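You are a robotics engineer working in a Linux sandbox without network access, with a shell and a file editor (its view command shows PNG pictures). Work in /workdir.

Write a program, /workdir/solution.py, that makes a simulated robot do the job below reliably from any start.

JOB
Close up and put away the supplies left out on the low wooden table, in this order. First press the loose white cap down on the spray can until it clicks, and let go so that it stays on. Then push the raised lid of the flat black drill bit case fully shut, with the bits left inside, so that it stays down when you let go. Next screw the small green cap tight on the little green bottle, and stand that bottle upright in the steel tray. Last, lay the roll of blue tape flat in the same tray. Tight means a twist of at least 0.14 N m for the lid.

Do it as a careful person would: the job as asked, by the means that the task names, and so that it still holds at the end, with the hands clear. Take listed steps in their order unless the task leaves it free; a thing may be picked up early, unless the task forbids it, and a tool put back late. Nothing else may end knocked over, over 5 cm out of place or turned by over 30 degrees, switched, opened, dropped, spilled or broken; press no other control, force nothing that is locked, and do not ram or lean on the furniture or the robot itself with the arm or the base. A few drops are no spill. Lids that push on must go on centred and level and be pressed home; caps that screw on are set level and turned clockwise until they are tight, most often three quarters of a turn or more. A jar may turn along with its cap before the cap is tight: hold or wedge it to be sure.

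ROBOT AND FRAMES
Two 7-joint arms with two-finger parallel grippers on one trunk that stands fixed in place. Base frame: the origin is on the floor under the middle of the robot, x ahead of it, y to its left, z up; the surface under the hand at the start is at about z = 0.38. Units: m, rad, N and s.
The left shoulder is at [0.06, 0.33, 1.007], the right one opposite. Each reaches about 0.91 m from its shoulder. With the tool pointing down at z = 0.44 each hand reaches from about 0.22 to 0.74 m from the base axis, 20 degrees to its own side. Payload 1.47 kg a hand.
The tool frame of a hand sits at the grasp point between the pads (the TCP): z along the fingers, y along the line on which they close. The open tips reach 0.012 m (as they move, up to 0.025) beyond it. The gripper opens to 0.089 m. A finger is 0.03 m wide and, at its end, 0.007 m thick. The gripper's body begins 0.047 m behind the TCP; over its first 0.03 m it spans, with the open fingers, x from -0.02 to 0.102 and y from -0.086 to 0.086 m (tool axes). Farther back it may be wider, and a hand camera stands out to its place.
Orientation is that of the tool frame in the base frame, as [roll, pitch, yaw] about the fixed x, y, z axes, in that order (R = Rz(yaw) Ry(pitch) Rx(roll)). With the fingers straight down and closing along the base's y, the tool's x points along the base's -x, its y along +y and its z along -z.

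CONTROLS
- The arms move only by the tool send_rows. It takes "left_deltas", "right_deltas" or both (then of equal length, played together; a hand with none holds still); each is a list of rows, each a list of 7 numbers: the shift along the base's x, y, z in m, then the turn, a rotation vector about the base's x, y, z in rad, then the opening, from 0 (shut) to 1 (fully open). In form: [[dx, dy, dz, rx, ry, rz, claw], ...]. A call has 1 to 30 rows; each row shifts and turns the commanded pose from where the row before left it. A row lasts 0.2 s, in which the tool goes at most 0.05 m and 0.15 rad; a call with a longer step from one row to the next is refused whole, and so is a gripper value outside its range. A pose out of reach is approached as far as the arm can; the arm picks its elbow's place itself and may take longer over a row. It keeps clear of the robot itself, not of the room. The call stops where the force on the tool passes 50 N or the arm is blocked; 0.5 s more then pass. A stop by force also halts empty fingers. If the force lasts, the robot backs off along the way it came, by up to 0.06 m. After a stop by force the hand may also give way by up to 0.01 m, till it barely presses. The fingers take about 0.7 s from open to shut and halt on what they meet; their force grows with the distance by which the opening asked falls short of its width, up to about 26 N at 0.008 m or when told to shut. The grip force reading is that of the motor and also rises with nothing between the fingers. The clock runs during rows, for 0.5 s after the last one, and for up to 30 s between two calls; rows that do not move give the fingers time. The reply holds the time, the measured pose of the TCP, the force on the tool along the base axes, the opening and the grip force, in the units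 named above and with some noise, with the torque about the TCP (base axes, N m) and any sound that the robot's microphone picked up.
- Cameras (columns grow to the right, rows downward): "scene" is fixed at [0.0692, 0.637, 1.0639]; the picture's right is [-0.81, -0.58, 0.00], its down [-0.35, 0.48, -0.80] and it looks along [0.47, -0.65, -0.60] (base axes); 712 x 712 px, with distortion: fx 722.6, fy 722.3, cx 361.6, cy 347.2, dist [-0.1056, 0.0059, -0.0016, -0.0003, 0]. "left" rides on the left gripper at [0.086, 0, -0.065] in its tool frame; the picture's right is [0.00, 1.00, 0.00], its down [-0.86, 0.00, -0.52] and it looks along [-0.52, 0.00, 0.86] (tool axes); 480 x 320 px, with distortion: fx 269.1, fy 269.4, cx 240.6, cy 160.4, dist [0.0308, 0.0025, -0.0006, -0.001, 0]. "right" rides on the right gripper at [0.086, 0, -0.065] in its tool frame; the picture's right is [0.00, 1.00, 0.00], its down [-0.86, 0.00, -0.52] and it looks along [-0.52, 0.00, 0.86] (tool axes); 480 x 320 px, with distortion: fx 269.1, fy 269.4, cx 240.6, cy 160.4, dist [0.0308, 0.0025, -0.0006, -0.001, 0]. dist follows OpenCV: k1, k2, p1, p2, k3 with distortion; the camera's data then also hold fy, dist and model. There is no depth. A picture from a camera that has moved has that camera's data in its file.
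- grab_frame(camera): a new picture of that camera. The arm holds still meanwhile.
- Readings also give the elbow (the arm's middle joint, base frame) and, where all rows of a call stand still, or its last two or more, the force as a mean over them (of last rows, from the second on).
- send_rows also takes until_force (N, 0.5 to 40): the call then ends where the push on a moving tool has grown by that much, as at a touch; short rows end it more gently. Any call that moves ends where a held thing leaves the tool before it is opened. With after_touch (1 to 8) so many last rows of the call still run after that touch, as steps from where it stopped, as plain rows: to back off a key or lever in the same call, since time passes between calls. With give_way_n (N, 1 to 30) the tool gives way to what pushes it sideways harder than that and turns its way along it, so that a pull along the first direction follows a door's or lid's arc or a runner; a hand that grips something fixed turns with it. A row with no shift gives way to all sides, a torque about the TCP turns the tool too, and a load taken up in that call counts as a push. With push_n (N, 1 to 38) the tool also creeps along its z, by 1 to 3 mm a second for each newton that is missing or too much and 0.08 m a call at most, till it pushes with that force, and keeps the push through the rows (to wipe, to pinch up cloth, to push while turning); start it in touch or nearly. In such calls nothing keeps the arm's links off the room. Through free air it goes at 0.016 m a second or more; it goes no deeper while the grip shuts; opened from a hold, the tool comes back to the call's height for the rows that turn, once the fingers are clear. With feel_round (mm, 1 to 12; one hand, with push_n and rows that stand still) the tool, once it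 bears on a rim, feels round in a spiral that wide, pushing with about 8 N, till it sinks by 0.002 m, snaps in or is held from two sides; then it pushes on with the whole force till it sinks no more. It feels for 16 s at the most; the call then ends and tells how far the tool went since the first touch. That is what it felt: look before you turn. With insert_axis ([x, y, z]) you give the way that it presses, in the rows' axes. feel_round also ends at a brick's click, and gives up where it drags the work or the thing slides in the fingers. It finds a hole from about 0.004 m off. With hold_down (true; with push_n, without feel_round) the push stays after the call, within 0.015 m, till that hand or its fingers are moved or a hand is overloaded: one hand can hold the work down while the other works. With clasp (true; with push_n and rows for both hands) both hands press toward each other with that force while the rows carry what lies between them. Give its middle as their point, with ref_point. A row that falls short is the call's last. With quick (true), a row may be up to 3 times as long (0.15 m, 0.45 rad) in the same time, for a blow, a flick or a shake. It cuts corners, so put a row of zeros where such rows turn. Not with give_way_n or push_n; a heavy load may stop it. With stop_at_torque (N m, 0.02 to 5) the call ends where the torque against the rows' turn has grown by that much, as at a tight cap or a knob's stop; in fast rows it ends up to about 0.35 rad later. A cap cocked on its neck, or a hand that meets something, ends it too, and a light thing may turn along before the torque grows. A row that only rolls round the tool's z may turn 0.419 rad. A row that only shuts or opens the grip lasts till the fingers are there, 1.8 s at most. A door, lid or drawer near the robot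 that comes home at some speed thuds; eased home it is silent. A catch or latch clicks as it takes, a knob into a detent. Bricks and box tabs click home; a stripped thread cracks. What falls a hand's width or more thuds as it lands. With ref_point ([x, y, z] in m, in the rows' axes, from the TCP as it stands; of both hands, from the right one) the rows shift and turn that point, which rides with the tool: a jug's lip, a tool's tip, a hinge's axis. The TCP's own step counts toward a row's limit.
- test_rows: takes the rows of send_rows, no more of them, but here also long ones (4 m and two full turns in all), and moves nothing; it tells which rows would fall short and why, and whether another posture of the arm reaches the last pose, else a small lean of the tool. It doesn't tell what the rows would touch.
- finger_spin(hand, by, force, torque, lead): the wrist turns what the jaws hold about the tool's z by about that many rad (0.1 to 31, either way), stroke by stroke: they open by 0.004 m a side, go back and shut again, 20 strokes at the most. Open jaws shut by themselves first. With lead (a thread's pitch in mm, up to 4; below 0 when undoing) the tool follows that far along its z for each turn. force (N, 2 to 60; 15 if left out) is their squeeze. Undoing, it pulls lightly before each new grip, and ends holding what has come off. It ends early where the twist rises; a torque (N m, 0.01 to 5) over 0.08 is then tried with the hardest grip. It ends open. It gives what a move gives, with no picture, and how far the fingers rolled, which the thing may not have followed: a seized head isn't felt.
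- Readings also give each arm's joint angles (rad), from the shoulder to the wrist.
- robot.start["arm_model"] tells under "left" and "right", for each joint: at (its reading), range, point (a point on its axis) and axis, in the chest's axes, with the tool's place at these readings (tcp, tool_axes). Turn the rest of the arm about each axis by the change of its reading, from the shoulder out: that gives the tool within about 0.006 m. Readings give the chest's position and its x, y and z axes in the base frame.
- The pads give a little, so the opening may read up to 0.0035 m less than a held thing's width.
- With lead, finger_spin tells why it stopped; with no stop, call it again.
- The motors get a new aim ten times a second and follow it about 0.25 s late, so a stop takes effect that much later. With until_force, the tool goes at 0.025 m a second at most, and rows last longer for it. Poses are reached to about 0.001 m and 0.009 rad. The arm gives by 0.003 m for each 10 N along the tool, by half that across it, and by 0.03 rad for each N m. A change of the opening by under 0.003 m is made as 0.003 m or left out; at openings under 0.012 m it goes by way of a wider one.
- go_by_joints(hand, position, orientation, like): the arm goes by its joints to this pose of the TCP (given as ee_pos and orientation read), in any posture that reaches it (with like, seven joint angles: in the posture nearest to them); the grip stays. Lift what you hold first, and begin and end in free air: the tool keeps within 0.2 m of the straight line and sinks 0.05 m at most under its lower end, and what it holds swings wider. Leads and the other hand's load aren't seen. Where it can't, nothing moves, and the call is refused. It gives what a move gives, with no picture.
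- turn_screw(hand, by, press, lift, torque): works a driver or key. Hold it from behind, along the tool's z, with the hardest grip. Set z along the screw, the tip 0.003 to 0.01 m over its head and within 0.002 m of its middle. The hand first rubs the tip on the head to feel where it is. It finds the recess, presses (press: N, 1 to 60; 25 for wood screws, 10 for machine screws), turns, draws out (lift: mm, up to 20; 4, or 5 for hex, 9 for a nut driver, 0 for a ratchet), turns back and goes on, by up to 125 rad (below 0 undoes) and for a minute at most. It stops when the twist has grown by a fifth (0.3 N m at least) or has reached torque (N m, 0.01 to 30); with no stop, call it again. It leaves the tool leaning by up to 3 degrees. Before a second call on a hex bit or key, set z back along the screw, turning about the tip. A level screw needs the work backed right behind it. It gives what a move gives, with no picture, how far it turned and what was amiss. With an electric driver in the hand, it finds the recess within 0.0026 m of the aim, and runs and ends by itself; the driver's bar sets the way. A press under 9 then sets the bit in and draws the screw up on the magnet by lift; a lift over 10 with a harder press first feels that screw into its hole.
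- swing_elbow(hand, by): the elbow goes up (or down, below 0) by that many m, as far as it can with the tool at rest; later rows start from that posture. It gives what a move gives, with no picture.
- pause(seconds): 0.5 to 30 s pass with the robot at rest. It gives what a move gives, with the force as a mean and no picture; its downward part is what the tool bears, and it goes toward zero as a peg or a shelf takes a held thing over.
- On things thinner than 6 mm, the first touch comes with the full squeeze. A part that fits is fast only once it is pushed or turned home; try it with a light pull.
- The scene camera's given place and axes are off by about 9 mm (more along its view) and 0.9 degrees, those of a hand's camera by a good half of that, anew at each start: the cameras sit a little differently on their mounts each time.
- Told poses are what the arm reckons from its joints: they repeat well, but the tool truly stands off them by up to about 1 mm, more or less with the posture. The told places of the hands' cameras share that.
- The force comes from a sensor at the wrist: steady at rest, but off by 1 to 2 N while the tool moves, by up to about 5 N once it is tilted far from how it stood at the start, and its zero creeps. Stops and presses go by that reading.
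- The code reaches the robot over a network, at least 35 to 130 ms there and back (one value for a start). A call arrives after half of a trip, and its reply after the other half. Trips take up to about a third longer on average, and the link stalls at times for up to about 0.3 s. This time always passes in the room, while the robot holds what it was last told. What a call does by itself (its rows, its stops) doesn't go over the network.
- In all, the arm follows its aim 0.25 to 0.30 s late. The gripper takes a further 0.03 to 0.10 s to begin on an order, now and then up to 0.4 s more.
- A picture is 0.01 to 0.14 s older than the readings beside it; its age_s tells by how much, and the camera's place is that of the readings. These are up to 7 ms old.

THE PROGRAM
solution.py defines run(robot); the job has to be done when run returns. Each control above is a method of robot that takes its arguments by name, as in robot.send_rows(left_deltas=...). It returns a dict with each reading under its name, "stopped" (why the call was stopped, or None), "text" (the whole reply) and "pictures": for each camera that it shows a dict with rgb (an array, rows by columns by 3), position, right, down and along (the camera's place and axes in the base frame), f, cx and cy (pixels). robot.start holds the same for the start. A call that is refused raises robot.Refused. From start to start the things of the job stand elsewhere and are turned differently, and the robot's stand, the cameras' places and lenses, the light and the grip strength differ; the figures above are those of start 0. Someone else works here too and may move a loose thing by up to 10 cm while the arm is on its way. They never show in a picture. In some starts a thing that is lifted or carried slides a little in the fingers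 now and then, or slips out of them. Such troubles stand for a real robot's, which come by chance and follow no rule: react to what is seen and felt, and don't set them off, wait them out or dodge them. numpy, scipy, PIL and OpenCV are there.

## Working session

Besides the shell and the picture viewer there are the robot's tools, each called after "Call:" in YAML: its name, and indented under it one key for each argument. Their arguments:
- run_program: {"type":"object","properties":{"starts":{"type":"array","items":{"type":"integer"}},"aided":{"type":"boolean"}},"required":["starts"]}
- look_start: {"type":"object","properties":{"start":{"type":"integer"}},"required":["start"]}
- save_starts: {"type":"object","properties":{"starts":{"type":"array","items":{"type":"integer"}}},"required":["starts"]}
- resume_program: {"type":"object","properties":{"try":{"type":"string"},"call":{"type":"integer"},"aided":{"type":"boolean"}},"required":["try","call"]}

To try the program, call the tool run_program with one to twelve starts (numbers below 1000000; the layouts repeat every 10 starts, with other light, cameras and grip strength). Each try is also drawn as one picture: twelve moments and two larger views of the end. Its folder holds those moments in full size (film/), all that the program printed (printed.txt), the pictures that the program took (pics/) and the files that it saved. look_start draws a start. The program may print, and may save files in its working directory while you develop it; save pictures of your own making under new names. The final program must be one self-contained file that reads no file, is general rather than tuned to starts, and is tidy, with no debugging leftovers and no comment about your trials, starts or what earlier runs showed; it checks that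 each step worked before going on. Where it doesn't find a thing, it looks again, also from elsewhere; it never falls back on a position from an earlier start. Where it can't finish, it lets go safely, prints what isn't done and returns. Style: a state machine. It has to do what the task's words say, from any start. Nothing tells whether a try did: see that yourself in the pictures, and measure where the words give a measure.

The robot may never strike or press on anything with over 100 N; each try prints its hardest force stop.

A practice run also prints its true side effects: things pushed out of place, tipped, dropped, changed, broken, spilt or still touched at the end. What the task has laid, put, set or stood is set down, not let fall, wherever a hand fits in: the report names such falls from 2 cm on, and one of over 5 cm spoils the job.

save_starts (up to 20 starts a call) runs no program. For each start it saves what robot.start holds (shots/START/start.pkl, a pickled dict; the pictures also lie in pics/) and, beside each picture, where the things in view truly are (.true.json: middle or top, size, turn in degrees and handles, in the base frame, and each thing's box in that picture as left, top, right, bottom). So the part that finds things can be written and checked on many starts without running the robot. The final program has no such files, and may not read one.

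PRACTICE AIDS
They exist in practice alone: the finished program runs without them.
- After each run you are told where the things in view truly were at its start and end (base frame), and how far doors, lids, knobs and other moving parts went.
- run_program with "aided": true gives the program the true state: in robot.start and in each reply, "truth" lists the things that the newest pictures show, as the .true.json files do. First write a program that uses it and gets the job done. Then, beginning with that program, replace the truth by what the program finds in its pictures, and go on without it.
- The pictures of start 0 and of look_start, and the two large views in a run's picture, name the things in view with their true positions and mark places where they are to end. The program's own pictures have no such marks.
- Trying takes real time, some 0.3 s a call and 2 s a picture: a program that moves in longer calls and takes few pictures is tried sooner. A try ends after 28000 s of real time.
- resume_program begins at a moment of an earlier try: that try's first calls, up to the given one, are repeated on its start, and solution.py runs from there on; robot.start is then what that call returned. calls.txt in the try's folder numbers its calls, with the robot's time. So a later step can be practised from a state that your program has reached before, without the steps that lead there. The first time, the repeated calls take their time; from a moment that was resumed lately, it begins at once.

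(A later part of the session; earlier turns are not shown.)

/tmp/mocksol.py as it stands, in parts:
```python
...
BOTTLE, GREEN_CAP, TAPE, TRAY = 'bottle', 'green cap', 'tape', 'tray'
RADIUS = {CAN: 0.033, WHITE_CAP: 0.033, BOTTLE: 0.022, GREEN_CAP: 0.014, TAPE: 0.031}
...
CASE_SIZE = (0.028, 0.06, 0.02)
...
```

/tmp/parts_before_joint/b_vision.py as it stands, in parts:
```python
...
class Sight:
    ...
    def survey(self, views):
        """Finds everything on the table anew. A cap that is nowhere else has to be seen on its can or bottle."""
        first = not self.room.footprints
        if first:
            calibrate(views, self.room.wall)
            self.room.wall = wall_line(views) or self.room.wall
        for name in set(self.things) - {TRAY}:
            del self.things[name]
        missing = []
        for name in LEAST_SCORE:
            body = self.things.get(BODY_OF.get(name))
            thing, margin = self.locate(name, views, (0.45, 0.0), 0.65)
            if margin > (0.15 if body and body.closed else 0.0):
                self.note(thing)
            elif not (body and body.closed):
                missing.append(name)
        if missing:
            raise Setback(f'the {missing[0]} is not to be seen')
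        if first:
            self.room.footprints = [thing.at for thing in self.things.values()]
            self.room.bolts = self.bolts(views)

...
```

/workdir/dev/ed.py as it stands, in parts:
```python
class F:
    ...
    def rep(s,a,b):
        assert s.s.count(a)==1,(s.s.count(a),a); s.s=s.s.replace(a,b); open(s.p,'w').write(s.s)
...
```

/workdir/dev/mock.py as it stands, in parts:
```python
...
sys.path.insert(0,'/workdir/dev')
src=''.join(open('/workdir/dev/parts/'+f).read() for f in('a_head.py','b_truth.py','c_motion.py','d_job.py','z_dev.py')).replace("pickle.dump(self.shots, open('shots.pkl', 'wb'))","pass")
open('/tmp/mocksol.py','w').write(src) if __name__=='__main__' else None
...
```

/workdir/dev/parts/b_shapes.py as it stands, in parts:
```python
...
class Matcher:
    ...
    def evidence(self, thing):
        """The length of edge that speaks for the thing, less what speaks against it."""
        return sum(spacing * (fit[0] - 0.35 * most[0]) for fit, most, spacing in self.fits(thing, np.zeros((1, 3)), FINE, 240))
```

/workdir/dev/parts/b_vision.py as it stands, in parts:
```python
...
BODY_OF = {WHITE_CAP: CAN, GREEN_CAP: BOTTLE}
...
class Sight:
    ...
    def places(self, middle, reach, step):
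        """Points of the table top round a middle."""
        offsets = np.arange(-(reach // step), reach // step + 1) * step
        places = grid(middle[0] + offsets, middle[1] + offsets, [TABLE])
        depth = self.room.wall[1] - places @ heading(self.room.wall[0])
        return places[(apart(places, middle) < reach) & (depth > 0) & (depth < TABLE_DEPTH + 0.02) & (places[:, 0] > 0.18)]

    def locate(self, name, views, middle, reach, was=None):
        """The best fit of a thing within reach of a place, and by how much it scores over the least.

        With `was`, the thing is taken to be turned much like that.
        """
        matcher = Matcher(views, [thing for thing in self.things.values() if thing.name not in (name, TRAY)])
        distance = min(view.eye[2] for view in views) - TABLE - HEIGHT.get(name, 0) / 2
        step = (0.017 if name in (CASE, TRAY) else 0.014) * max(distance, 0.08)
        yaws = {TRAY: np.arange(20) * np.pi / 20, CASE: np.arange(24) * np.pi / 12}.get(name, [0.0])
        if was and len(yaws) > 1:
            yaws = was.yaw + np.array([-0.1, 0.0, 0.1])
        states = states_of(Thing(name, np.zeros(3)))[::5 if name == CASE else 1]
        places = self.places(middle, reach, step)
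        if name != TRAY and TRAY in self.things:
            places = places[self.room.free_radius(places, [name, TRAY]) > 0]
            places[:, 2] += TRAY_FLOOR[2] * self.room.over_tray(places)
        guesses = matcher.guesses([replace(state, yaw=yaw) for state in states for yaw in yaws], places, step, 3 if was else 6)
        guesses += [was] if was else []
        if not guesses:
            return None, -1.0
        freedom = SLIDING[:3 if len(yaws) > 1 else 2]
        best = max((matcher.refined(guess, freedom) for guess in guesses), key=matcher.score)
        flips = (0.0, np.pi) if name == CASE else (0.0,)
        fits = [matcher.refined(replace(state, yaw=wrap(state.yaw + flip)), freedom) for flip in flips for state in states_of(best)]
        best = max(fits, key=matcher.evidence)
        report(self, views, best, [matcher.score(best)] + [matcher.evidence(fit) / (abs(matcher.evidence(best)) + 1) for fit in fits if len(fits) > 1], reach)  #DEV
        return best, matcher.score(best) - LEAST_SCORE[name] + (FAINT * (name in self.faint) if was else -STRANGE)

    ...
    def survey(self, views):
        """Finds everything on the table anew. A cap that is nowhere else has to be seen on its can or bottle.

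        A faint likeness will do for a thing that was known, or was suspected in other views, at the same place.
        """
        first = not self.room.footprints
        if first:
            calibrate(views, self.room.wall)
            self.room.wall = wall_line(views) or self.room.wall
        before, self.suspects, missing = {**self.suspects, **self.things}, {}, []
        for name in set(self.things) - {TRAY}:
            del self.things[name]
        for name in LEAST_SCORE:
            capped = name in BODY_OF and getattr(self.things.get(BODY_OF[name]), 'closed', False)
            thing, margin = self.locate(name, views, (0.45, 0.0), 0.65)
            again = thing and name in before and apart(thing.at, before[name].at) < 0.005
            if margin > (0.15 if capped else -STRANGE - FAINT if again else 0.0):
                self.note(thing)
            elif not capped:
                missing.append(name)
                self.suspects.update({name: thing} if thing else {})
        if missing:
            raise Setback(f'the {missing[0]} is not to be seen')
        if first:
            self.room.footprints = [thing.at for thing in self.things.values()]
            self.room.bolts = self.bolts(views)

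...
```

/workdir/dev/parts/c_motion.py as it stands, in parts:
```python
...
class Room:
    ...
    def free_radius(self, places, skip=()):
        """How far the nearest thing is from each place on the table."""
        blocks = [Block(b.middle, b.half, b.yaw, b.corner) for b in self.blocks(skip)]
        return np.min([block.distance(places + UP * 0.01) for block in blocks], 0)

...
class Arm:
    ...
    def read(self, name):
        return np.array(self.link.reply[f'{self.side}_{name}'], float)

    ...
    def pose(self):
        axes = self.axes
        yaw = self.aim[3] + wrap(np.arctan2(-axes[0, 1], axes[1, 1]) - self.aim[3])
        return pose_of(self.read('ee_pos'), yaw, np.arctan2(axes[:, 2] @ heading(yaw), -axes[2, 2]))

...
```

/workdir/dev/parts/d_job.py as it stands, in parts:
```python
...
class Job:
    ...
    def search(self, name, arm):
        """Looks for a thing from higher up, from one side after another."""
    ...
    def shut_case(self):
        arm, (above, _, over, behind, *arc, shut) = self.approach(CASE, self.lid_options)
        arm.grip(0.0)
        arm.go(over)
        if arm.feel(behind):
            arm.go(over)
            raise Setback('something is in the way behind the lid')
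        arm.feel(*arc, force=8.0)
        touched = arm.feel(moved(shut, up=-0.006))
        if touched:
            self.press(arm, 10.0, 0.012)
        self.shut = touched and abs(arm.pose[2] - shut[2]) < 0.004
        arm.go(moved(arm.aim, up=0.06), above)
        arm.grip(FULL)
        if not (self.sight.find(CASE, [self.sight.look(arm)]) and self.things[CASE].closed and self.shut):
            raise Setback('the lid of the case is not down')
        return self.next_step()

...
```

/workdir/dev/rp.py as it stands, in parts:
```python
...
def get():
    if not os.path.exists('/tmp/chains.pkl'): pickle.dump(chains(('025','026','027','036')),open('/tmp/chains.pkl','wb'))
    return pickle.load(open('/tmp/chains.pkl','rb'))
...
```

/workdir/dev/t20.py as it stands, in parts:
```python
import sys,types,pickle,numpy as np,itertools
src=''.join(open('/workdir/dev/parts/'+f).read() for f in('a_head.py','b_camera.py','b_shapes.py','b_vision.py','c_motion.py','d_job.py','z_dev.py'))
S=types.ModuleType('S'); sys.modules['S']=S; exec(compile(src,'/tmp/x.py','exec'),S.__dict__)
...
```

```bash
cd /workdir/dev; for d in /workdir/runs/047_start*; do echo == $d; sed -n '/MIXED/,$p' $d/log.txt | grep -n "setback\|not done\|MOVED\|is done\|unseen" | cut -c1-160 | head -12; done
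```

```text
== /workdir/runs/047_start167
58:  setback: the tray is not to be seen
199:  setback: the lid of the case is not down
602:the job is done
== /workdir/runs/047_start168
434:  setback: the white cap is not on the can
530:the job is done
== /workdir/runs/047_start169
439:the job is done
== /workdir/runs/047_start170
452:the job is done
== /workdir/runs/047_start171
378:  setback: the tape slipped from the fingers
539:the job is done
== /workdir/runs/047_start172
451:the job is done
== /workdir/runs/047_start173
455:the job is done
== /workdir/runs/047_start174
440:the job is done
== /workdir/runs/047_start175
447:the job is done
== /workdir/runs/047_start177
450:the job is done
```

```bash
cd /workdir/dev; sed -n '/MIXED/,$p' /workdir/runs/047_start167/log.txt | sed -n '44,60p;150,205p;250,290p' | cut -c1-210; grep MIX /workdir/runs/047_start167/log.txt
```

```text
    r 232.8 [0.4197, -0.1043, 0.76] yaw 0.01 tilt 0.20 F [-0.2, 0.8, 0.0] Tz 0.02 o 0.0887 q [0.0, 0.4, 0.5, 2.2, -0.1, 0.7, -2.5]
    r 233.7 [0.4196, -0.1034, 0.76] yaw 0.01 tilt 0.20 F [-0.2, 0.5, -0.1] Tz 0.01 o 0.0887 q [0.0, 0.4, 0.5, 2.3, -0.1, 0.7, -2.5]
    r 235.1 [0.3896, -0.2039, 0.7797] yaw -0.18 tilt 0.01 F [-0.3, 0.6, 0.0] Tz 0.0 o 0.0887 q [-0.1, 0.0, 0.5, 2.7, -0.0, 0.5, -2.6]
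    calibrate 2587 good 1205 median 0.63
    calibrate 2056 good 1032 median 0.30
    calibrate 1811 good 1074 median 0.23
    wall (np.float32(145.47673), (np.float64(-0.5699999999999992), np.float64(0.5790000000000002)))
    SEE tray reach 0.65 [0.4245 0.0764 0.38  ] yaw 1.37  [0.44] err [-0.5  0.4]
    SEE spray can reach 0.65 [ 0.5135 -0.1335  0.38  ]   [0.61 1.   0.67] err [-0.5  0.5]
    SEE bottle reach 0.65 [0.6069 0.1403 0.38  ]   [0.66 1.   0.66] err [-0.1  0.3]
    SEE drill bit case reach 0.65 [0.5107 0.111  0.38  ] yaw -0.01  [ 0.64  0.28  0.25 -0.    0.05  0.2   1.    0.36  0.31  0.09  0.06  0.25  0.3   0.19  0.04] err [-0.3  1. ]
    SEE tape reach 0.65 [0.3952 0.2082 0.38  ]   [0.83] err [1.2 0.2]
    SEE green cap reach 0.65 [0.5707 0.3501 0.38  ]   [0.8] err [0.7 0.1]
    SEE white cap reach 0.65 [ 0.2797 -0.0695  0.38  ]   [0.71] err [-0.3  0.5]
  setback: the tray is not to be seen
recover
    l 266.0 [0.3897, 0.4293, 0.78] yaw 0.84 tilt 0.00 F [0.2, -0.1, 0.0] Tz -0.01 o 0.0887 q [-0.6, -0.0, 0.3, 2.7, 0.0, 0.5, -2.6]
    r 368.9 [0.5141, -0.1346, 0.626] yaw -0.90 tilt 0.45 F [-0.3, 1.1, -0.4] Tz -0.02 o 0.058 q [0.4, 0.8, 0.1, 2.0, -1.1, 0.5, -0.7]
    look 53
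    HELD white cap 0.52 [ 0.  -0.3  0.2] lean -0.00 true [ 0.9 -0.7 -1. ] tilt 0
    SEE spray can reach 0.012 [ 0.5141 -0.1329  0.38  ]   [0.57 1.   0.73] err [0.1 1.1]
    r 370.2 [0.5156, -0.1338, 0.6062] yaw -0.90 tilt 0.46 F [-0.3, 1.0, -0.5] Tz -0.04 o 0.0623 q [0.5, 0.9, 0.0, 2.0, -1.2, 0.5, -0.7]
    look 54
    HELD white cap 0.40 [ 0.  -0.1 -0.3] lean -0.01 true [-0.5 -0.2  0.6] tilt 0
    SEE spray can reach 0.008 [ 0.5135 -0.1328  0.38  ]   [0.53 1.   0.74] err [-0.5  1.2]
    r 371.4 [0.5156, -0.1338, 0.6062] yaw -0.90 tilt 0.45 F [-0.3, 1.0, -0.2] Tz -0.02 o 0.0648 q [0.5, 0.9, 0.0, 2.0, -1.2, 0.5, -0.7]
    r 372.3 [0.5133, -0.133, 0.6057] yaw -0.90 tilt 0.45 F [-0.5, 0.9, -0.3] Tz -0.02 o 0.0648 q [0.5, 0.9, 0.0, 2.0, -1.2, 0.5, -0.7]
    r 375.3 [0.5143, -0.1334, 0.5603] yaw -0.90 tilt 0.45 F [-0.7, 0.7, 1.4] Tz -0.01 o 0.0648 q [0.5, 1.0, 0.0, 1.9, -1.2, 0.5, -0.6] stopped in row 11 (right hand): the force on the tool changed by as much as
    look 55
    truth white cap [0.514, -0.133, 0.555] tilt 2
    HELD white cap 0.49 [ 0.  -0.   6.1] lean -0.00 true [ 0.1 -0.   7.8] tilt 2
    lowered True height 0.8
    r 376.4 [0.5142, -0.1331, 0.5597] yaw -0.90 tilt 0.45 F [-1.1, 0.2, 3.9] Tz -0.02 o 0.0648 q [0.5, 1.0, 0.0, 1.9, -1.2, 0.5, -0.6]
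    r 377.2 [0.5143, -0.1329, 0.5594] yaw -0.90 tilt 0.45 F [-2.2, -0.8, 9.1] Tz -0.01 o 0.0648 q [0.5, 1.0, 0.0, 1.9, -1.2, 0.5, -0.6]
    r 378.1 [0.5142, -0.1332, 0.5585] yaw -0.90 tilt 0.45 F [-2.3, -1.2, 9.8] Tz 0.01 o 0.0648 q [0.5, 1.0, 0.0, 1.9, -1.2, 0.5, -0.6] heard: snap
    r 379.2 [0.514, -0.1333, 0.5585] yaw -0.90 tilt 0.45 F [-0.3, 0.6, 0.3] Tz -0.02 o 0.0648 q [0.5, 1.0, 0.0, 1.9, -1.2, 0.5, -0.6]
    r 380.5 [0.5141, -0.1333, 0.5585] yaw -0.90 tilt 0.45 F [-0.3, 0.9, -0.2] Tz -0.02 o 0.0887 q [0.5, 1.0, 0.0, 1.9, -1.2, 0.5, -0.6]
    r 381.7 [0.514, -0.1334, 0.6287] yaw -0.90 tilt 0.45 F [-0.2, 0.9, -0.3] Tz -0.03 o 0.0887 q [0.4, 0.8, 0.1, 2.0, -1.1, 0.5, -0.7]
    look 56
    truth white cap [0.514, -0.133, 0.553] tilt 0
    SEE spray can reach 0.012 [ 0.5136 -0.1326  0.38  ]  closed [0.56 0.32 1.  ] err [-0.4  0.4]
shut case
    r 383.1 [0.5135, -0.1336, 0.6396] yaw -0.90 tilt 0.45 F [-0.1, 1.0, -0.3] Tz -0.03 o 0.0887 q [0.4, 0.8, 0.1, 2.0, -1.1, 0.6, -0.7]
    r 385.4 [0.3893, -0.2129, 0.7794] yaw -0.21 tilt 0.00 F [-0.1, 0.8, -0.3] Tz 0.0 o 0.0887 q [-0.4, 0.0, 0.8, 2.7, -0.0, 0.5, -2.6]
    try left cost 2.51 [0.5093 0.076  0.4298 0.9    0.    ]
    l 388.3 [0.5114, 0.1104, 0.639] yaw 0.90 tilt 0.00 F [0.3, -0.1, -0.2] Tz -0.01 o 0.0887 q [0.2, 0.8, 0.2, 2.0, -0.5, 0.4, -1.5]
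    l 389.7 [0.5109, 0.1104, 0.5343] yaw 0.89 tilt 0.00 F [0.2, -0.1, -0.2] Tz -0.01 o 0.0887 q [0.3, 1.1, 0.1, 1.8, -0.5, 0.2, -1.4]
    look 57
    SEE drill bit case reach 0.012 [0.5114 0.1106 0.38  ] yaw 0.01  [ 0.64  0.31  0.2  -0.04  0.02  0.23  1.    0.37  0.31  0.12 -0.02 -0.04  0.02  0.03 -0.09] err [0.4 0.6]
    l 391.6 [0.511, 0.1105, 0.5346] yaw 0.89 tilt 0.00 F [0.1, -0.1, -0.2] Tz -0.01 o 0.0 q [0.3, 1.1, 0.1, 1.9, -0.5, 0.2, -1.4]
    l 392.9 [0.5826, 0.0742, 0.5331] yaw 0.89 tilt 0.00 F [-0.2, -0.3, -0.4] Tz -0.01 o 0.0 q [0.3, 1.2, 0.2, 1.5, -0.5, 0.5, -1.5]
    l 396.0 [0.5834, 0.0748, 0.4733] yaw 0.89 tilt 0.00 F [0.0, 0.1, -0.3] Tz 0.0 o 0.0 q [0.3, 1.4, 0.2, 1.3, -0.5, 0.5, -1.5]
    l 400.8 [0.5149, 0.0741, 0.4501] yaw 0.89 tilt 0.00 F [0.2, 0.0, 1.6] Tz -0.01 o 0.0 q [0.4, 1.4, 0.1, 1.5, -0.5, 0.2, -1.4] stopped in row 21 (left hand): the force on the tool changed by as much as was as
    l 402.0 [0.5147, 0.0743, 0.4491] yaw 0.89 tilt 0.00 F [0.0, 0.0, -0.1] Tz -0.01 o 0.0 q [0.4, 1.4, 0.1, 1.5, -0.5, 0.2, -1.4] stopped in row 2 (left hand): the force on the tool changed by as much as was as
    l 402.8 [0.5145, 0.075, 0.4479] yaw 0.89 tilt 0.00 F [0.3, 0.0, -0.5] Tz -0.01 o 0.0 q [0.4, 1.4, 0.1, 1.5, -0.5, 0.2, -1.4]
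    l 403.9 [0.5146, 0.0743, 0.4463] yaw 0.89 tilt 0.00 F [0.0, 0.2, 1.6] Tz -0.01 o 0.0 q [0.4, 1.4, 0.1, 1.5, -0.5, 0.2, -1.4]
    l 404.7 [0.5152, 0.0742, 0.4456] yaw 0.89 tilt 0.00 F [0.0, 0.5, 3.2] Tz -0.02 o 0.0 q [0.4, 1.4, 0.1, 1.5, -0.5, 0.2, -1.4]
    l 405.6 [0.5156, 0.0741, 0.445] yaw 0.89 tilt 0.00 F [-0.2, 0.6, 6.4] Tz -0.02 o 0.0 q [0.4, 1.4, 0.1, 1.5, -0.5, 0.2, -1.4]
    l 406.4 [0.5169, 0.0737, 0.4441] yaw 0.89 tilt 0.01 F [-0.4, 0.9, 7.9] Tz -0.02 o 0.0 q [0.4, 1.4, 0.1, 1.5, -0.5, 0.2, -1.4]
    l 407.3 [0.514, 0.0747, 0.4371] yaw 0.89 tilt 0.00 F [0.4, 0.2, 0.1] Tz 0.0 o 0.0 q [0.4, 1.4, 0.1, 1.5, -0.5, 0.2, -1.4]
    l 408.4 [0.5146, 0.0744, 0.4374] yaw 0.89 tilt 0.00 F [0.0, -0.2, -0.2] Tz -0.01 o 0.0 q [0.4, 1.4, 0.1, 1.5, -0.5, 0.2, -1.4]
    l 409.6 [0.5144, 0.0743, 0.4977] yaw 0.89 tilt 0.00 F [0.0, 0.0, -0.3] Tz 0.0 o 0.0 q [0.3, 1.2, 0.1, 1.7, -0.5, 0.3, -1.4]
    l 410.8 [0.5114, 0.1099, 0.536] yaw 0.89 tilt 0.00 F [0.2, 0.0, -0.2] Tz -0.01 o 0.0 q [0.3, 1.1, 0.1, 1.9, -0.5, 0.2, -1.4]
    l 412.3 [0.5116, 0.1097, 0.536] yaw 0.89 tilt 0.00 F [-0.2, -0.2, -0.3] Tz -0.01 o 0.0887 q [0.3, 1.1, 0.1, 1.9, -0.5, 0.2, -1.4]
    look 58
    SEE drill bit case reach 0.012 [0.511  0.1099 0.38  ] yaw -0.01  [ 0.66  0.88  1.    0.3  -0.08 -0.02  0.04  0.01  0.72  0.67  0.52  0.47  0.36  0.23 -0.16] err [-0.  -0.1]
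  setback: the lid of the case is not down
recover
    l 413.7 [0.5116, 0.1097, 0.536] yaw 0.89 tilt 0.00 F [0.1, -0.1, -0.3] Tz -0.01 o 0.0887 q [0.3, 1.1, 0.1, 1.9, -0.5, 0.2, -1.4]
    r 414.5 [0.3897, -0.213, 0.7795] yaw -0.21 tilt 0.00 F [-0.2, 1.0, -0.2] Tz 0.01 o 0.0887 q [-0.4, 0.0, 0.8, 2.7, -0.0, 0.5, -2.6]
    l 416.1 [0.5112, 0.1095, 0.6414] yaw 0.89 tilt 0.00 F [0.0, -0.2, -0.3] Tz -0.01 o 0.0887 q [0.2, 0.8, 0.2, 2.0, -0.5, 0.4, -1.5]
    l 418.8 [0.3898, 0.4291, 0.781] yaw 0.84 tilt 0.01 F [0.0, 0.0, -0.4] Tz -0.02 o 0.0887 q [-0.7, -0.0, 0.5, 2.7, 0.0, 0.5, -2.6]
    l 419.7 [0.3902, 0.4289, 0.781] yaw 0.84 tilt 0.00 F [-0.1, -0.1, -0.1] Tz -0.01 o 0.0887 q [-0.7, -0.0, 0.5, 2.7, 0.0, 0.5, -2.6]
    SEE spray can reach 0.65 [ 0.5127 -0.1334  0.38  ]  closed [0.63 0.46 1.  ] err [-1.3 -0.4]
    SEE bottle reach 0.65 [0.6068 0.1401 0.38  ]   [0.68 1.   0.52] err [-0.2  0.1]
    SEE drill bit case reach 0.65 [0.5108 0.1101 0.38  ] yaw -0.01  [0.6  0.97 1.   0.39 0.18 0.31 0.32 0.2  0.81 0.62 0.51 0.53 0.7  0.63 0.49] err [-0.2  0.1]
    SEE tape reach 0.65 [0.3953 0.2082 0.38  ]   [0.81] err [1.3 0.2]
    SEE green cap reach 0.65 [0.5709 0.3498 0.38  ]   [0.77] err [ 0.9 -0.2]
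    SEE white cap reach 0.65 [0.4282 0.0382 0.384 ]   [0.31] err [-85.8 171.2]
shut case
    try left cost 2.13 [0.5089 0.0751 0.4298 0.75   0.    ]
    l 506.9 [0.5107, 0.1109, 0.641] yaw 0.76 tilt 0.00 F [-0.2, 0.1, -0.1] Tz 0.0 o 0.0887 q [0.2, 0.8, 0.2, 2.0, -0.5, 0.4, -1.6]
    l 508.2 [0.5115, 0.1109, 0.5357] yaw 0.76 tilt 0.00 F [-0.1, -0.1, 0.1] Tz -0.01 o 0.0887 q [0.2, 1.1, 0.1, 1.8, -0.5, 0.3, -1.5]
    look 67
    SEE drill bit case reach 0.012 [0.5109 0.1098 0.38  ] yaw -0.01  [ 0.64  0.82  1.    0.35  0.24  0.08  0.17  0.13  0.7   0.54  0.78  0.43  0.51  0.25 -0.15] err [-0.1 -0.2]
    l 511.0 [0.511, 0.1099, 0.5353] yaw 0.76 tilt 0.00 F [-0.2, 0.1, 0.0] Tz 0.0 o 0.0 q [0.3, 1.1, 0.1, 1.8, -0.5, 0.3, -1.5]
    l 512.1 [0.5718, 0.0735, 0.5332] yaw 0.76 tilt 0.01 F [-0.4, 0.1, -0.2] Tz 0.0 o 0.0 q [0.2, 1.2, 0.2, 1.5, -0.5, 0.5, -1.6]
    l 515.1 [0.5731, 0.0741, 0.4742] yaw 0.76 tilt 0.00 F [0.0, -0.1, 0.1] Tz 0.0 o 0.0 q [0.3, 1.4, 0.2, 1.3, -0.5, 0.4, -1.6]
    l 519.6 [0.5096, 0.0754, 0.4409] yaw 0.76 tilt 0.00 F [0.0, 0.1, 0.1] Tz 0.0 o 0.0 q [0.3, 1.4, 0.1, 1.5, -0.5, 0.2, -1.5]
    l 521.1 [0.5098, 0.0745, 0.4321] yaw 0.76 tilt 0.00 F [-0.2, 0.4, 1.9] Tz 0.0 o 0.0 q [0.3, 1.4, 0.1, 1.5, -0.5, 0.3, -1.5] stopped in row 4 (left hand): the force on the tool changed by as much as was aske
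    l 522.0 [0.5098, 0.0745, 0.432] yaw 0.76 tilt 0.00 F [0.4, -0.3, 3.4] Tz 0.0 o 0.0 q [0.3, 1.4, 0.1, 1.5, -0.5, 0.2, -1.5]
    l 522.9 [0.5097, 0.0742, 0.4314] yaw 0.75 tilt 0.01 F [-1.1, 0.9, 9.3] Tz -0.02 o 0.0 q [0.3, 1.4, 0.1, 1.5, -0.5, 0.2, -1.5]
    l 523.7 [0.5098, 0.074, 0.4313] yaw 0.75 tilt 0.00 F [-3.1, 2.0, 13.8] Tz -0.01 o 0.0 q [0.3, 1.4, 0.1, 1.5, -0.5, 0.2, -1.5]
    l 524.8 [0.5098, 0.0743, 0.432] yaw 0.75 tilt 0.01 F [0.8, -0.6, 2.4] Tz 0.01 o 0.0 q [0.3, 1.4, 0.1, 1.5, -0.5, 0.2, -1.5]
    l 526.0 [0.5093, 0.0756, 0.4906] yaw 0.75 tilt 0.00 F [-0.3, 0.0, -0.2] Tz 0.0 o 0.0 q [0.3, 1.2, 0.1, 1.7, -0.6, 0.3, -1.5]
    l 527.2 [0.511, 0.1107, 0.5351] yaw 0.75 tilt 0.00 F [-0.5, -0.1, 0.1] Tz 0.0 o 0.0 q [0.2, 1.1, 0.1, 1.8, -0.6, 0.2, -1.5]
    l 528.7 [0.5113, 0.1107, 0.5341] yaw 0.75 tilt 0.00 F [-0.3, 0.0, -0.1] Tz 0.0 o 0.0887 q [0.2, 1.1, 0.1, 1.8, -0.6, 0.2, -1.5]
    look 68
    SEE drill bit case reach 0.012 [0.5131 0.1094 0.38  ] yaw -0.03 closed [ 0.66  1.    0.73  0.32 -0.1   0.3   0.21  0.16  0.79  0.37  0.77  0.45  0.51  0.21 -0.02] err [1.1 0.4]
stage bottle
    hold [ 0.4216 -0.0434  0.38    0.0702  0.87  ] cost 3.86 rank 12 [ 1.3  0.6 -0.4  2.4 -2.2  0.4 -0.1]
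    hold [ 0.4384 -0.0543  0.38    0.1047  0.96  ] cost 4.28 rank 21 [ 1.3  0.6 -0.4  2.4 -2.3  0.5  0. ]
    hold [ 0.4384 -0.0543  0.38    0.1797  0.96  ] cost 4.36 rank 22 [ 1.3  0.6 -0.4  2.4 -2.5  0.5  0.1]
      grasp left 0.0 cost 2.20 yaws 0.75 4.95 (np.float64(0.25), array([ 1.2,  1.3, -0.4,  1.6,  0.9,  0.5,  2. ]))
      grasp left 0.15 cost 2.10 yaws 0.75 4.95 (np.float64(0.23), array([ 1. ,  1.2, -0.2,  1.7,  1. ,  0.2,  1.8]))
      grasp left 0.3 cost 2.27 yaws 0.75 4.95 (np.float64(0.0), array([0.7, 1.2, 0.2, 1.7, 1.3, 0. , 1.3]))
      grasp left 0.45 cost 2.49 yaws 0.75 4.95 (np.float64(0.01), array([0.6, 1.2, 0.3, 1.6, 2.1, 0. , 0.4]))
      grasp left 0.6 cost 2.77 yaws 0.75 4.95 (np.float64(0.13), array([0.4, 1.2, 0.3, 1.7, 2.3, 0.2, 0. ]))
      grasp right 0.3 cost 2.55 yaws 0.6 -0.45 (np.float64(0.0), array([ 1. ,  1.1, -0.4,  2. , -0.6, -0.1, -1.2]))
      grasp right 0.45 cost 2.19 yaws 0.6 -0.3 (np.float64(0.01), array([ 1.3,  1.3, -0.6,  2. , -0.6, -0.2, -1.1]))
      grasp right 0.6 cost 2.34 yaws 0.45 -0.3 (np.float64(0.01), array([ 1.6,  1.4, -0.8,  2. , -0.9, -0.2, -0.6]))
    try left cost 2.13 [0.6048 0.1383 0.5194 0.75   0.15  ]
    l 534.6 [0.5113, 0.1099, 0.6396] yaw 0.75 tilt 0.01 F [0.3, 0.0, 0.0] Tz -0.01 o 0.0887 q [0.1, 0.8, 0.3, 2.0, -0.5, 0.4, -1.6]
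    l 535.8 [0.6048, 0.1386, 0.6391] yaw 0.75 tilt 0.15 F [-0.3, 0.0, -0.4] Tz -0.02 o 0.0887 q [0.2, 0.9, 0.2, 1.7, -0.6, 0.5, -1.6]
  MIX spray can [ 0.5132 -0.132   0.38  ]
  MIX bottle [0.6073 0.1418 0.38  ]
  MIX failed tray the left arm did not get through: stopped in row 3 (left hand): the held thing left the tool; the commanded pose is now the measured one
  MIX failed tape the tape slipped from the fingers
MIXED
```

View /workdir/runs/047_start167/film.png

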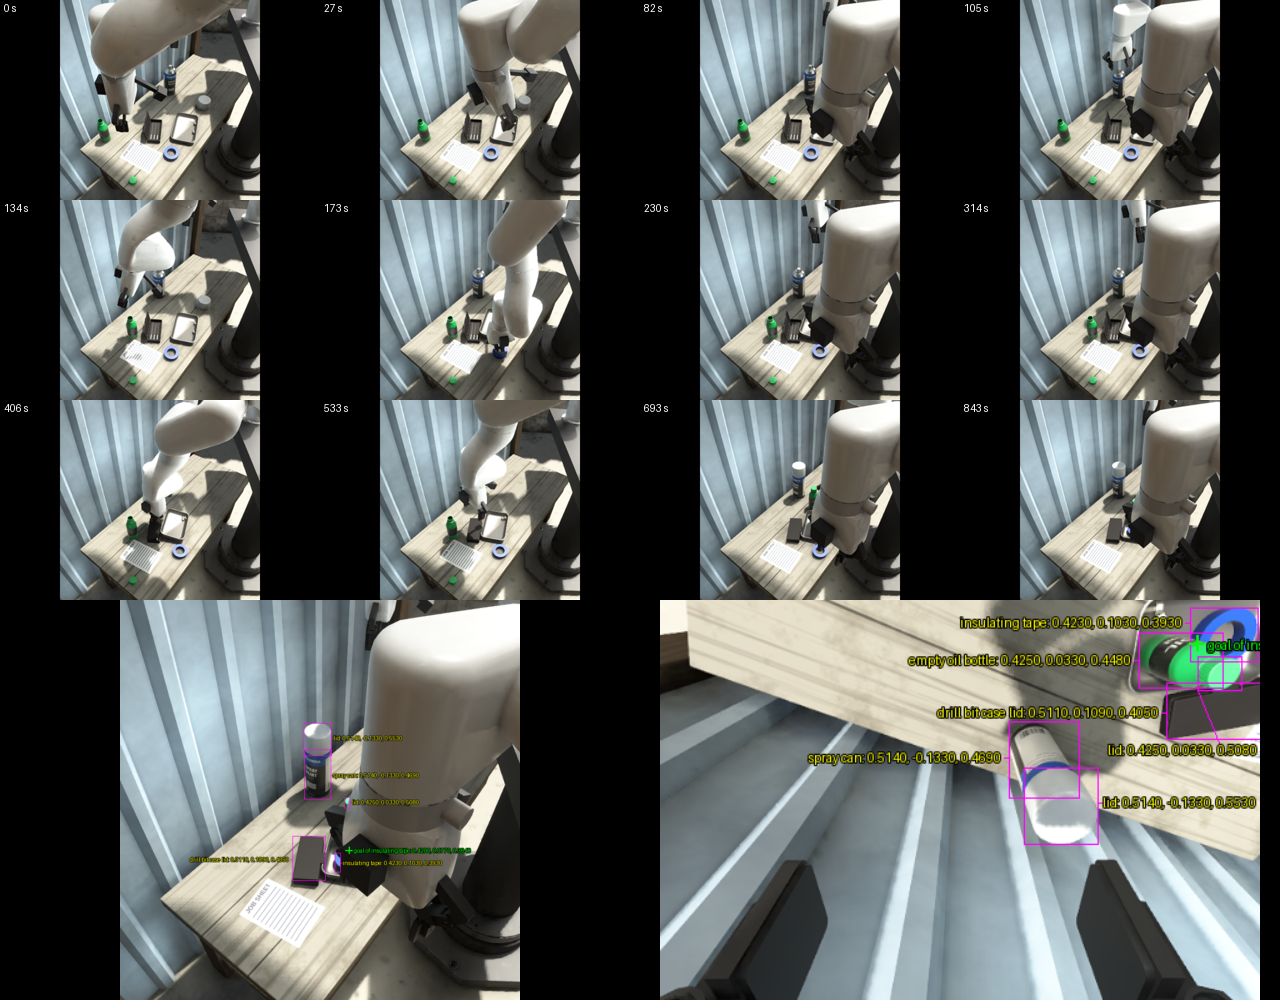

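```bash
cd /workdir/dev; sed -n '/MIXED/,$p' /workdir/runs/047_start168/log.txt | sed -n '424,436p' | cut -c1-210;  sed -n '/MIXED/,$p' /workdir/runs/047_start168/log.txt | tail -9 | cut -c1-200
python3 - <<'E'
import glob,re
for d in sorted(glob.glob('/workdir/runs/04[1-7]_start*')):
    try: t=open(d+'/log.txt').read()
    except: continue
    for m in re.finditer(r'\nshut case\n(.*?)\n(stage bottle|recover)',t,re.S):
        L=m.group(1).split('\n'); tr=[l for l in L if l.startswith('    try')][-1]; z0=float(tr.split('[')[1].split()[2]); 
        rows=[l for l in L if re.match(r'    [lr] ',l)]
        zs=[(float(re.search(r'\[(.*?)\]',l).group(1).split(',')[2]),float(re.search(r'F \[(.*?)\]',l).group(1).split(',')[2]),re.search(r'heard: \w+',l)) for l in rows]
        low=[z for z in zs if z[0]<z0+0.008]
        print(d[-12:],tr.split()[1][0],'tilt',tr.split()[-2 if tr.split()[-1]==']' else -1].strip(']'),' '.join('%.1f/%.0f%s'%(1000*(z-z0),f,'*'+h.group(0)[7:] if h else '') for z,f,h in low), [h.group(0) for z,f,h in zs if h and z>=z0+0.008])
E
```

```text
    r 611.1 [0.4198, -0.3299, 0.7596] yaw -0.54 tilt 0.20 F [0.2, 0.4, 0.1] Tz 0.04 o 0.0888 q [-0.6, 0.2, 0.5, 2.5, -0.0, 0.6, -2.6]
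    r 612.0 [0.4205, -0.3301, 0.7608] yaw -0.55 tilt 0.21 F [0.1, 0.4, 0.3] Tz 0.04 o 0.0888 q [-0.6, 0.2, 0.5, 2.5, 0.0, 0.7, -2.6]
    r 613.7 [0.3899, -0.4302, 0.7805] yaw -0.85 tilt 0.01 F [0.2, 0.2, 0.1] Tz 0.01 o 0.0888 q [-0.7, -0.0, 0.4, 2.7, 0.0, 0.5, -2.6]
    SEE tray reach 0.65 [ 0.3716 -0.2948  0.38  ] yaw 2.76  [0.52] err [2.6 0.2]
    SEE spray can reach 0.65 [ 0.4806 -0.4149  0.38  ]  closed [0.62 0.5  1.  ] err [2.6 1.1]
    SEE bottle reach 0.65 [ 0.4149 -0.3024  0.384 ]  closed [0.58 0.96 1.  ] err [1.9 1.6]
    SEE drill bit case reach 0.65 [ 0.5141 -0.1893  0.38  ] yaw 0.00 closed [0.79 1.   0.75 0.57 0.5  0.47 0.52 0.45 0.85 0.64 0.49 0.54 0.58 0.52 0.43] err [1.1 0.7]
    SEE tape reach 0.65 [ 0.3441 -0.2789  0.384 ]   [0.76] err [2.1 1.1]
    SEE green cap reach 0.65 [ 0.3138 -0.2935  0.384 ]   [0.22] err [-99.2  10.5]
    SEE white cap reach 0.65 [ 0.4941 -0.3848  0.38  ]   [0.52] err [16.1 31.2]
  setback: the white cap is not on the can
recover
    l 645.3 [0.3904, 0.1509, 0.781] yaw 0.06 tilt 0.01 F [-0.5, 0.4, 0.4] Tz -0.02 o 0.0888 q [0.1, 0.1, 0.4, 2.6, -0.1, 0.5, -2.5]
    r 773.4 [0.3894, -0.4303, 0.7802] yaw -0.85 tilt 0.01 F [0.1, 0.3, -0.1] Tz 0.0 o 0.0888 q [-0.7, -0.0, 0.4, 2.7, 0.0, 0.4, -2.6]
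    SEE tray reach 0.65 [ 0.3712 -0.2945  0.38  ] yaw 2.76  [0.51] err [2.2 0.5]
    SEE spray can reach 0.65 [ 0.4808 -0.415   0.38  ]  closed [0.64 0.48 1.  ] err [2.8 1. ]
    SEE bottle reach 0.65 [ 0.4146 -0.3022  0.384 ]  closed [0.59 0.93 1.  ] err [1.6 1.8]
    SEE drill bit case reach 0.65 [ 0.5141 -0.1894  0.38  ] yaw 0.01 closed [0.78 1.   0.72 0.56 0.5  0.47 0.51 0.45 0.88 0.65 0.5  0.54 0.57 0.52 0.43] err [1.1 0.6]
    SEE tape reach 0.65 [ 0.3441 -0.2789  0.384 ]   [0.76] err [2.1 1.1]
    SEE green cap reach 0.65 [ 0.3136 -0.294   0.384 ]   [0.25] err [-99.4  10. ]
    SEE white cap reach 0.65 [ 0.4939 -0.3843  0.38  ]   [0.5] err [15.9 31.7]
the job is done
041_start105 l tilt 0.15 0.3/2*thud 0.2/5 0.0/9 -0.3/14 0.2/3 []
041_start108 r tilt 0.3 0.1/1*thud 0.0/5 -0.2/10 -0.4/15 0.0/3 []
041_start109 l tilt 0. 0.0/1*thud -0.1/4 -0.2/9 -0.1/13 0.0/1 []
041_start110 l tilt 0. 0.0/1*thud 0.1/4 -0.1/8 -0.4/12 -0.1/2 []
041_start112 l tilt 0.15 0.0/1*thud 0.0/4 -0.2/8 -0.3/12 0.2/0 []
041_start179 l tilt 0. 0.1/1*thud -0.2/4 -0.3/8 -0.3/13 -0.1/2 []
042_start113 l tilt 0. -0.2/1*thud -0.4/5 -0.6/9 -0.4/13 -0.2/1 []
042_start114 l tilt 0. 0.5/1*thud 0.4/5 0.3/10 0.1/14 0.4/1 []
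042_start115 l tilt 0.15 0.1/2*thud -0.1/5 -0.3/10 -0.4/14 0.0/3 []
042_start116 l tilt 0. 0.1/1*thud 0.0/4 -0.1/9 -0.2/13 0.1/2 []
042_start117 l tilt 0. 0.2/0*thud 0.0/5 -0.1/9 -0.1/13 -0.1/0 []
042_start118 r tilt 0.3 0.4/2*thud 0.3/6 0.1/11 -0.1/16 0.4/2 []
042_start119 l tilt 0. 0.2/1*thud -0.1/4 -0.2/8 -0.2/13 0.0/1 []
042_start120 l tilt 0. -0.1/1*thud -0.2/5 -0.1/9 -0.2/12 0.2/1 []
042_start121 l tilt 0. 0.2/1*thud 0.1/4 0.0/9 0.0/12 0.5/1 []
042_start122 l tilt 0.15 0.2/1*thud 0.1/4 -0.1/8 -0.5/12 0.0/2 []
042_start123 l tilt 0. -0.4/0*thud -0.6/5 -0.6/9 -0.7/14 -0.1/1 []
042_start124 r tilt 0.15 -0.3/1*thud -0.1/4 -0.3/8 -0.6/11 -0.2/0 []
043_start130 l tilt 0. 0.1/1*thud 0.1/4 0.0/9 0.1/13 0.4/0 []
043_start131 l tilt 0. 0.6/1*thud 0.4/5 0.4/9 0.3/13 0.6/1 []
043_start132 l tilt 0.15 0.4/1*thud 0.2/4 0.2/8 0.1/12 0.3/1 []
043_start133 l tilt 0. -0.2/1*thud -0.3/5 -0.4/9 -0.6/13 -0.1/2 []
043_start134 l tilt 0. 0.1/0*thud -0.1/4 -0.1/9 -0.2/13 0.0/2 []
043_start135 l tilt 0.15 -0.1/1*thud -0.2/5 -0.4/8 -0.5/13 -0.1/3 []
043_start136 l tilt 0.15 -0.2/1*thud -0.4/4 -0.5/8 -0.7/12 -0.3/2 []
043_start137 l tilt 0. 0.2/1*thud 0.1/5 0.0/9 -0.1/14 0.2/2 []
044_start140 l tilt 0.15 0.0/0*thud -0.2/4 -0.3/8 -0.6/12 -0.1/2 []
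044_start141 l tilt 0.15 0.5/1*thud 0.3/4 0.6/7 0.5/11 0.8/1 []
044_start142 l tilt 0.15 0.1/1*thud 0.0/4 -0.2/8 -0.2/11 0.0/2 []
046_start143 l tilt 0.3 0.7/1*thud 0.6/5 0.4/10 0.1/15 0.5/3 []
046_start144 l tilt 0.15 0.2/1*thud 0.0/4 0.0/8 -0.3/12 0.0/0 []
046_start145 l tilt 0.3 0.0/1*thud 0.1/5 -0.1/9 -0.3/14 -0.1/1 []
046_start146 l tilt 0.45 0.1/2*thud 0.0/5 -0.3/9 -0.4/13 0.0/3 []
047_start167 l tilt 0. 7.3/0 7.6/-0 []
047_start167 l tilt 0. 2.3/2 2.2/3 1.6/9 1.5/14 2.2/2 []
047_start168 r tilt 0. 0.1/1*thud -0.2/5 -0.1/10 -0.2/14 0.2/0 []
047_start169 l tilt 0.15 0.2/1*thud 0.0/6 0.2/10 0.0/14 0.5/2 []
047_start170 l tilt 0.15 -0.1/1*thud 0.1/3 -0.1/8 -0.4/11 0.1/2 []
047_start171 l tilt 0.3 0.0/2*thud -0.1/4 -0.2/8 -0.3/12 0.0/1 []
047_start172 l tilt 0.15 0.2/1*thud 0.1/4 0.0/7 -0.1/12 0.2/1 []
047_start173 l tilt 0.15 0.1/1*thud -0.2/5 -0.2/8 -0.4/14 0.0/3 []
047_start174 l tilt 0. -0.2/2*thud -0.1/5 -0.1/9 -0.1/14 0.2/1 []
047_start175 l tilt 0. -0.2/1*thud -0.2/5 -0.3/10 -0.2/14 -0.4/1 []
047_start177 l tilt 0. 0.7/1*thud 0.6/4 0.5/9 0.4/14 0.7/0 []
```

```bash
cd /workdir/dev; python3 - <<'E'
import glob,re,collections
import numpy as np
R=collections.defaultdict(list)
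for d in sorted(glob.glob('/workdir/runs/04[1-7]_start*')):
    try: t=open(d+'/log.txt').read()
    except: continue
    for m in re.finditer(r'SEE (bottle|spray can) reach ([\d.]+) \[.*?\] +(closed)? *\[(.*?)\]',t):
        v=[float(x) for x in m.group(4).split()]
        R[m.group(1),m.group(2),bool(m.group(3))].append(min(v[1:]))
    for m in re.finditer(r'SEE drill bit case reach ([\d.]+) \[.*?\] yaw \S+ +(closed)? *\[(.*?)\]',t):
        v=[float(x) for x in m.group(3).split()][1:]
        R['case',m.group(1),bool(m.group(2))].append(max(v[1:7]+v[8:]) if m.group(2) else max(v[0],v[7]))
    for m in re.finditer(r'SEE (white cap|green cap) reach 0.65 \[.*?\] +\[(.*?)\]',t[t.rfind('\ncheck'):]):
        R[m.group(1),'phantom',0].append(float(m.group(2)))
for k in sorted(R): print(k,len(R[k]),np.round(np.median(R[k]),2),np.sort(R[k])[-8:])
E
```

```text
('bottle', '0.008', False) 161 0.46 [0.85 0.86 0.86 0.86 0.88 0.91 0.92 0.93]
('bottle', '0.008', True) 86 0.41 [0.46 0.47 0.47 0.5  0.5  0.51 0.51 0.69]
('bottle', '0.012', False) 161 0.38 [0.51 0.51 0.51 0.51 0.51 0.54 0.54 0.64]
('bottle', '0.012', True) 99 0.35 [0.46 0.46 0.46 0.46 0.47 0.47 0.47 0.49]
('bottle', '0.014', False) 86 0.48 [0.64 0.64 0.66 0.67 0.68 0.68 0.74 0.81]
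('bottle', '0.15', False) 7 0.49 [-0.01  0.47  0.49  0.49  0.5   0.58  0.63]
('bottle', '0.15', True) 7 0.22 [-0.31 -0.05 -0.01  0.22  0.35  0.41  0.53]
('bottle', '0.65', False) 62 0.67 [0.77 0.79 0.79 0.8  0.81 0.88 0.88 0.89]
('bottle', '0.65', True) 54 0.58 [0.67 0.67 0.68 0.73 0.74 0.93 0.93 0.96]
('case', '0.012', False) 47 0.4 [0.46 0.46 0.46 0.47 0.5  0.5  0.82 0.88]
('case', '0.012', True) 47 0.5 [0.65 0.65 0.66 0.66 0.67 0.69 0.7  0.77]
('case', '0.15', False) 6 0.36 [0.09 0.3  0.35 0.36 0.36 0.43]
('case', '0.65', False) 62 0.52 [0.59 0.59 0.59 0.6  0.62 0.63 0.65 0.97]
('case', '0.65', True) 54 0.74 [0.78 0.79 0.79 0.79 0.79 0.8  0.8  0.81]
('green cap', 'phantom', 0) 50 0.25 [0.31 0.31 0.31 0.32 0.33 0.33 0.34 0.35]
('spray can', '0.008', False) 68 0.84 [0.94 0.94 0.95 0.95 0.96 0.96 0.97 0.98]
('spray can', '0.008', True) 9 0.91 [0.78 0.84 0.84 0.91 0.91 0.96 0.97 0.97]
('spray can', '0.012', False) 77 0.63 [0.78 0.78 0.81 0.82 0.82 0.82 0.84 0.94]
('spray can', '0.012', True) 46 0.41 [0.52 0.54 0.55 0.58 0.59 0.59 0.64 0.76]
('spray can', '0.15', False) 3 0.69 [-0.38  0.69  0.75]
('spray can', '0.65', False) 61 0.63 [0.73 0.73 0.74 0.79 0.79 0.83 0.84 0.85]
('spray can', '0.65', True) 55 0.57 [0.69 0.69 0.7  0.73 0.75 0.76 0.82 0.87]
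('white cap', 'phantom', 0) 50 0.36 [0.45 0.46 0.47 0.47 0.47 0.47 0.48 0.5 ]
```

```bash
cd /workdir/dev; python3 - <<'E'
from ed import F
f=F('b_vision.py')
f.rep('''    def locate(self, name, views, middle, reach, was=None):
        """The best fit of a thing within reach of a place, and by how much it scores over the least.

        With `was`, the thing is taken to be turned much like that.
''','''    def locate(self, name, views, middle, reach, was=None, shut=False):
        """The best fit of a thing within reach of a place, and by how much it scores over the least.

        With `was`, the thing is taken to be turned much like that; with `shut`, to be closed unless it is plainly open.
''')
f.rep("places = places[self.room.free_radius(places, [name, TRAY]) > 0]","places = places[self.room.free_radius(places, [name, TRAY]) > RADIUS.get(name, CASE_SIZE[0]) - 0.012]")
f.rep("best = max(fits, key=matcher.evidence)","best = max(fits, key=lambda fit: matcher.evidence(fit) * (1.15 if shut and fit.closed else 1.0))")
f.rep('''            capped = name in BODY_OF and getattr(self.things.get(BODY_OF[name]), 'closed', False)
            thing, margin = self.locate(name, views, (0.45, 0.0), 0.65)
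''','''            body = self.things.get(BODY_OF.get(name))
            capped = body is not None and body.closed
            if capped and body.name in shut:
                continue
            thing, margin = self.locate(name, views, (0.45, 0.0), 0.65, shut=name in shut)
''')
f.rep('''        before, self.suspects, missing = {**self.suspects, **self.things}, {}, []
''','''        before, self.suspects, missing = {**self.suspects, **self.things}, {}, []
        shut = {name for name, thing in self.things.items() if thing.closed}
''')
f=F('d_job.py')
f.rep("self.shut = touched and abs(arm.pose[2] - shut[2]) < 0.004","self.shut = touched and -0.004 < arm.pose[2] - shut[2] < 0.002")
E
cat v23.py | head -50; cat v27.py | head -40; cat rp.py | head -40
```

```text
from vs import *
run=sys.argv[1]; V,M,T,wall=load(run); ks=[int(x) for x in sys.argv[2:]]
mont([cv2.resize(bgr(V[k],.7),None,fx=1.3,fy=1.3) for k in ks],3,labels=[str(k) for k in ks])
for n,t in V[ks[-1]].shot['known'].items(): print(n,t['at'],'%.2f'%t['yaw'])
for t in V[ks[0]].shot['truth']: print(t['name'],t.get('centre'),t.get('size'),t.get('yaw'))
"""survey scores of true things / phantoms with a glare mask"""
from wd import *
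from multiprocessing import Pool
S.report=lambda *a:None
RUNS=sorted(os.path.basename(d) for p in('039','041','042','043') for d in glob.glob(f'/workdir/runs/{p}_start*') if 'job is done' in open(d+'/log.txt').read() or d.endswith('134'))
NM=[S.TRAY,S.CAN,S.BOTTLE,S.CASE,S.TAPE,S.GREEN_CAP,S.WHITE_CAP]
def one(run):
    sh=shots(run); k=next(i for i,s in enumerate(sh) if len(s['known'])>5)
    for s in sh: s['T']={}
    mount={s['cam']:s['mount'] for s in sh[k:]}
    if run.endswith('134'): sh=sh[:66]
    out=np.full((2,4,7),np.nan)
    for j,(ss,known) in enumerate(((sh[k-8:k],sh[k]['known']),(sh[-8:],sh[-8]['known']))):
        V=[view(dict(s,mount=mount[s['cam']])) for s in ss]; T={n:S.Thing(**t) for n,t in known.items()}
        clear=[v.clear.copy() for v in V]
        for a,th in enumerate((999,240,232,222)):
            for v,c in zip(V,clear): v.clear=c*(1-cv2.erode(np.float32(v.rgb.min(-1)>th),np.ones((5,5))))
            for b,n in enumerate(NM):
                if n in T:
                    M=S.Matcher(V,[t for m,t in T.items() if m not in(n,S.TRAY)]); out[j,a,b]=M.score(M.refined(T[n],S.SLIDING[:2]))
    return out
with Pool(2) as p: R=np.array(p.map(one,RUNS))
np.set_printoptions(precision=2)
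print(len(RUNS),NM,[S.LEAST_SCORE[n]+S.STRANGE for n in NM])
for j in (0,1):
    for a in range(4): print(j,a,'min',np.nanmin(R[:,j,a],0),'p10',np.nanpercentile(R[:,j,a],10,axis=0),'mean',np.nanmean(R[:,j,a],0))
"""chains of looks (find, confirm, confirm) from aided runs"""
from wd import *
import re
def chains(prefix):
    out=[]
    for run in sorted(os.path.basename(d) for p in prefix for d in glob.glob(f'/workdir/runs/{p}_start*')):
        sh=shots(run); C={}; Ts=[]
        for s in sh: C.update(named(s['truth'] or [])); Ts.append(dict(C))
        k=-1; cur={}; state=''
        for l in open(f'/workdir/runs/{run}/log.txt'):
            if not l.startswith(' '): state=l.strip()
            m=re.match(r'\s+look (\d+)',l)
            if m: k=int(m[1])
            m=re.match(r'\s+SEE (.+) reach ([\d.]+)',l)
            if m and float(m[2])<.1:
                name,reach=m[1],float(m[2]); s=dict(sh[k],k=k,T=Ts[k],run=run,reach=reach,name=name,state=state)
                if name not in s['known']: continue
                if reach==.012 or name not in cur or cur[name][-1]['k']<k-2: cur[name]=[s]; out.append(cur[name])
                else: cur[name].append(s)
    return [c for c in out if len(c)>1]
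def get():
    if not os.path.exists('/tmp/chains.pkl'): pickle.dump(chains(('025','026','027','036')),open('/tmp/chains.pkl','wb'))
    return pickle.load(open('/tmp/chains.pkl','rb'))
def sight_for(s):
    room=S.Room(); room.things.update({n:S.Thing(**t) for n,t in s['known'].items()})
    room.wall=(-.579,0.604+(np.array(s['T']['drill bit case lid']['pivot'][:2])-[0.538,0.06])@S.heading(np.array(-.579))[:2])
    return S.Sight(None,room)
S.report=lambda *a:None
def play(c):
    sg=sight_for(c[0]); name=c[0]['name']; out=[]
    for i,s in enumerate(c):
        v=view(s)
        ok=sg.find(name,[v]) if s['reach']==.012 else sg.confirm(name,v,s['reach']-.002)
        yaw=np.arctan2(-s['pose'][1][0,1],s['pose'][1][1,1])
        out.append((ok,*(1000*(sg.things[name].at-s['T'][name]['centre'])@S.turned(yaw))[:2]))
    return np.array(out)
def summary(C,R,show=3):
    import collections
    G=collections.defaultdict(list)
    for c,r in zip(C,R): G[c[0]['name'],c[0]['state']].append((c,r))
```

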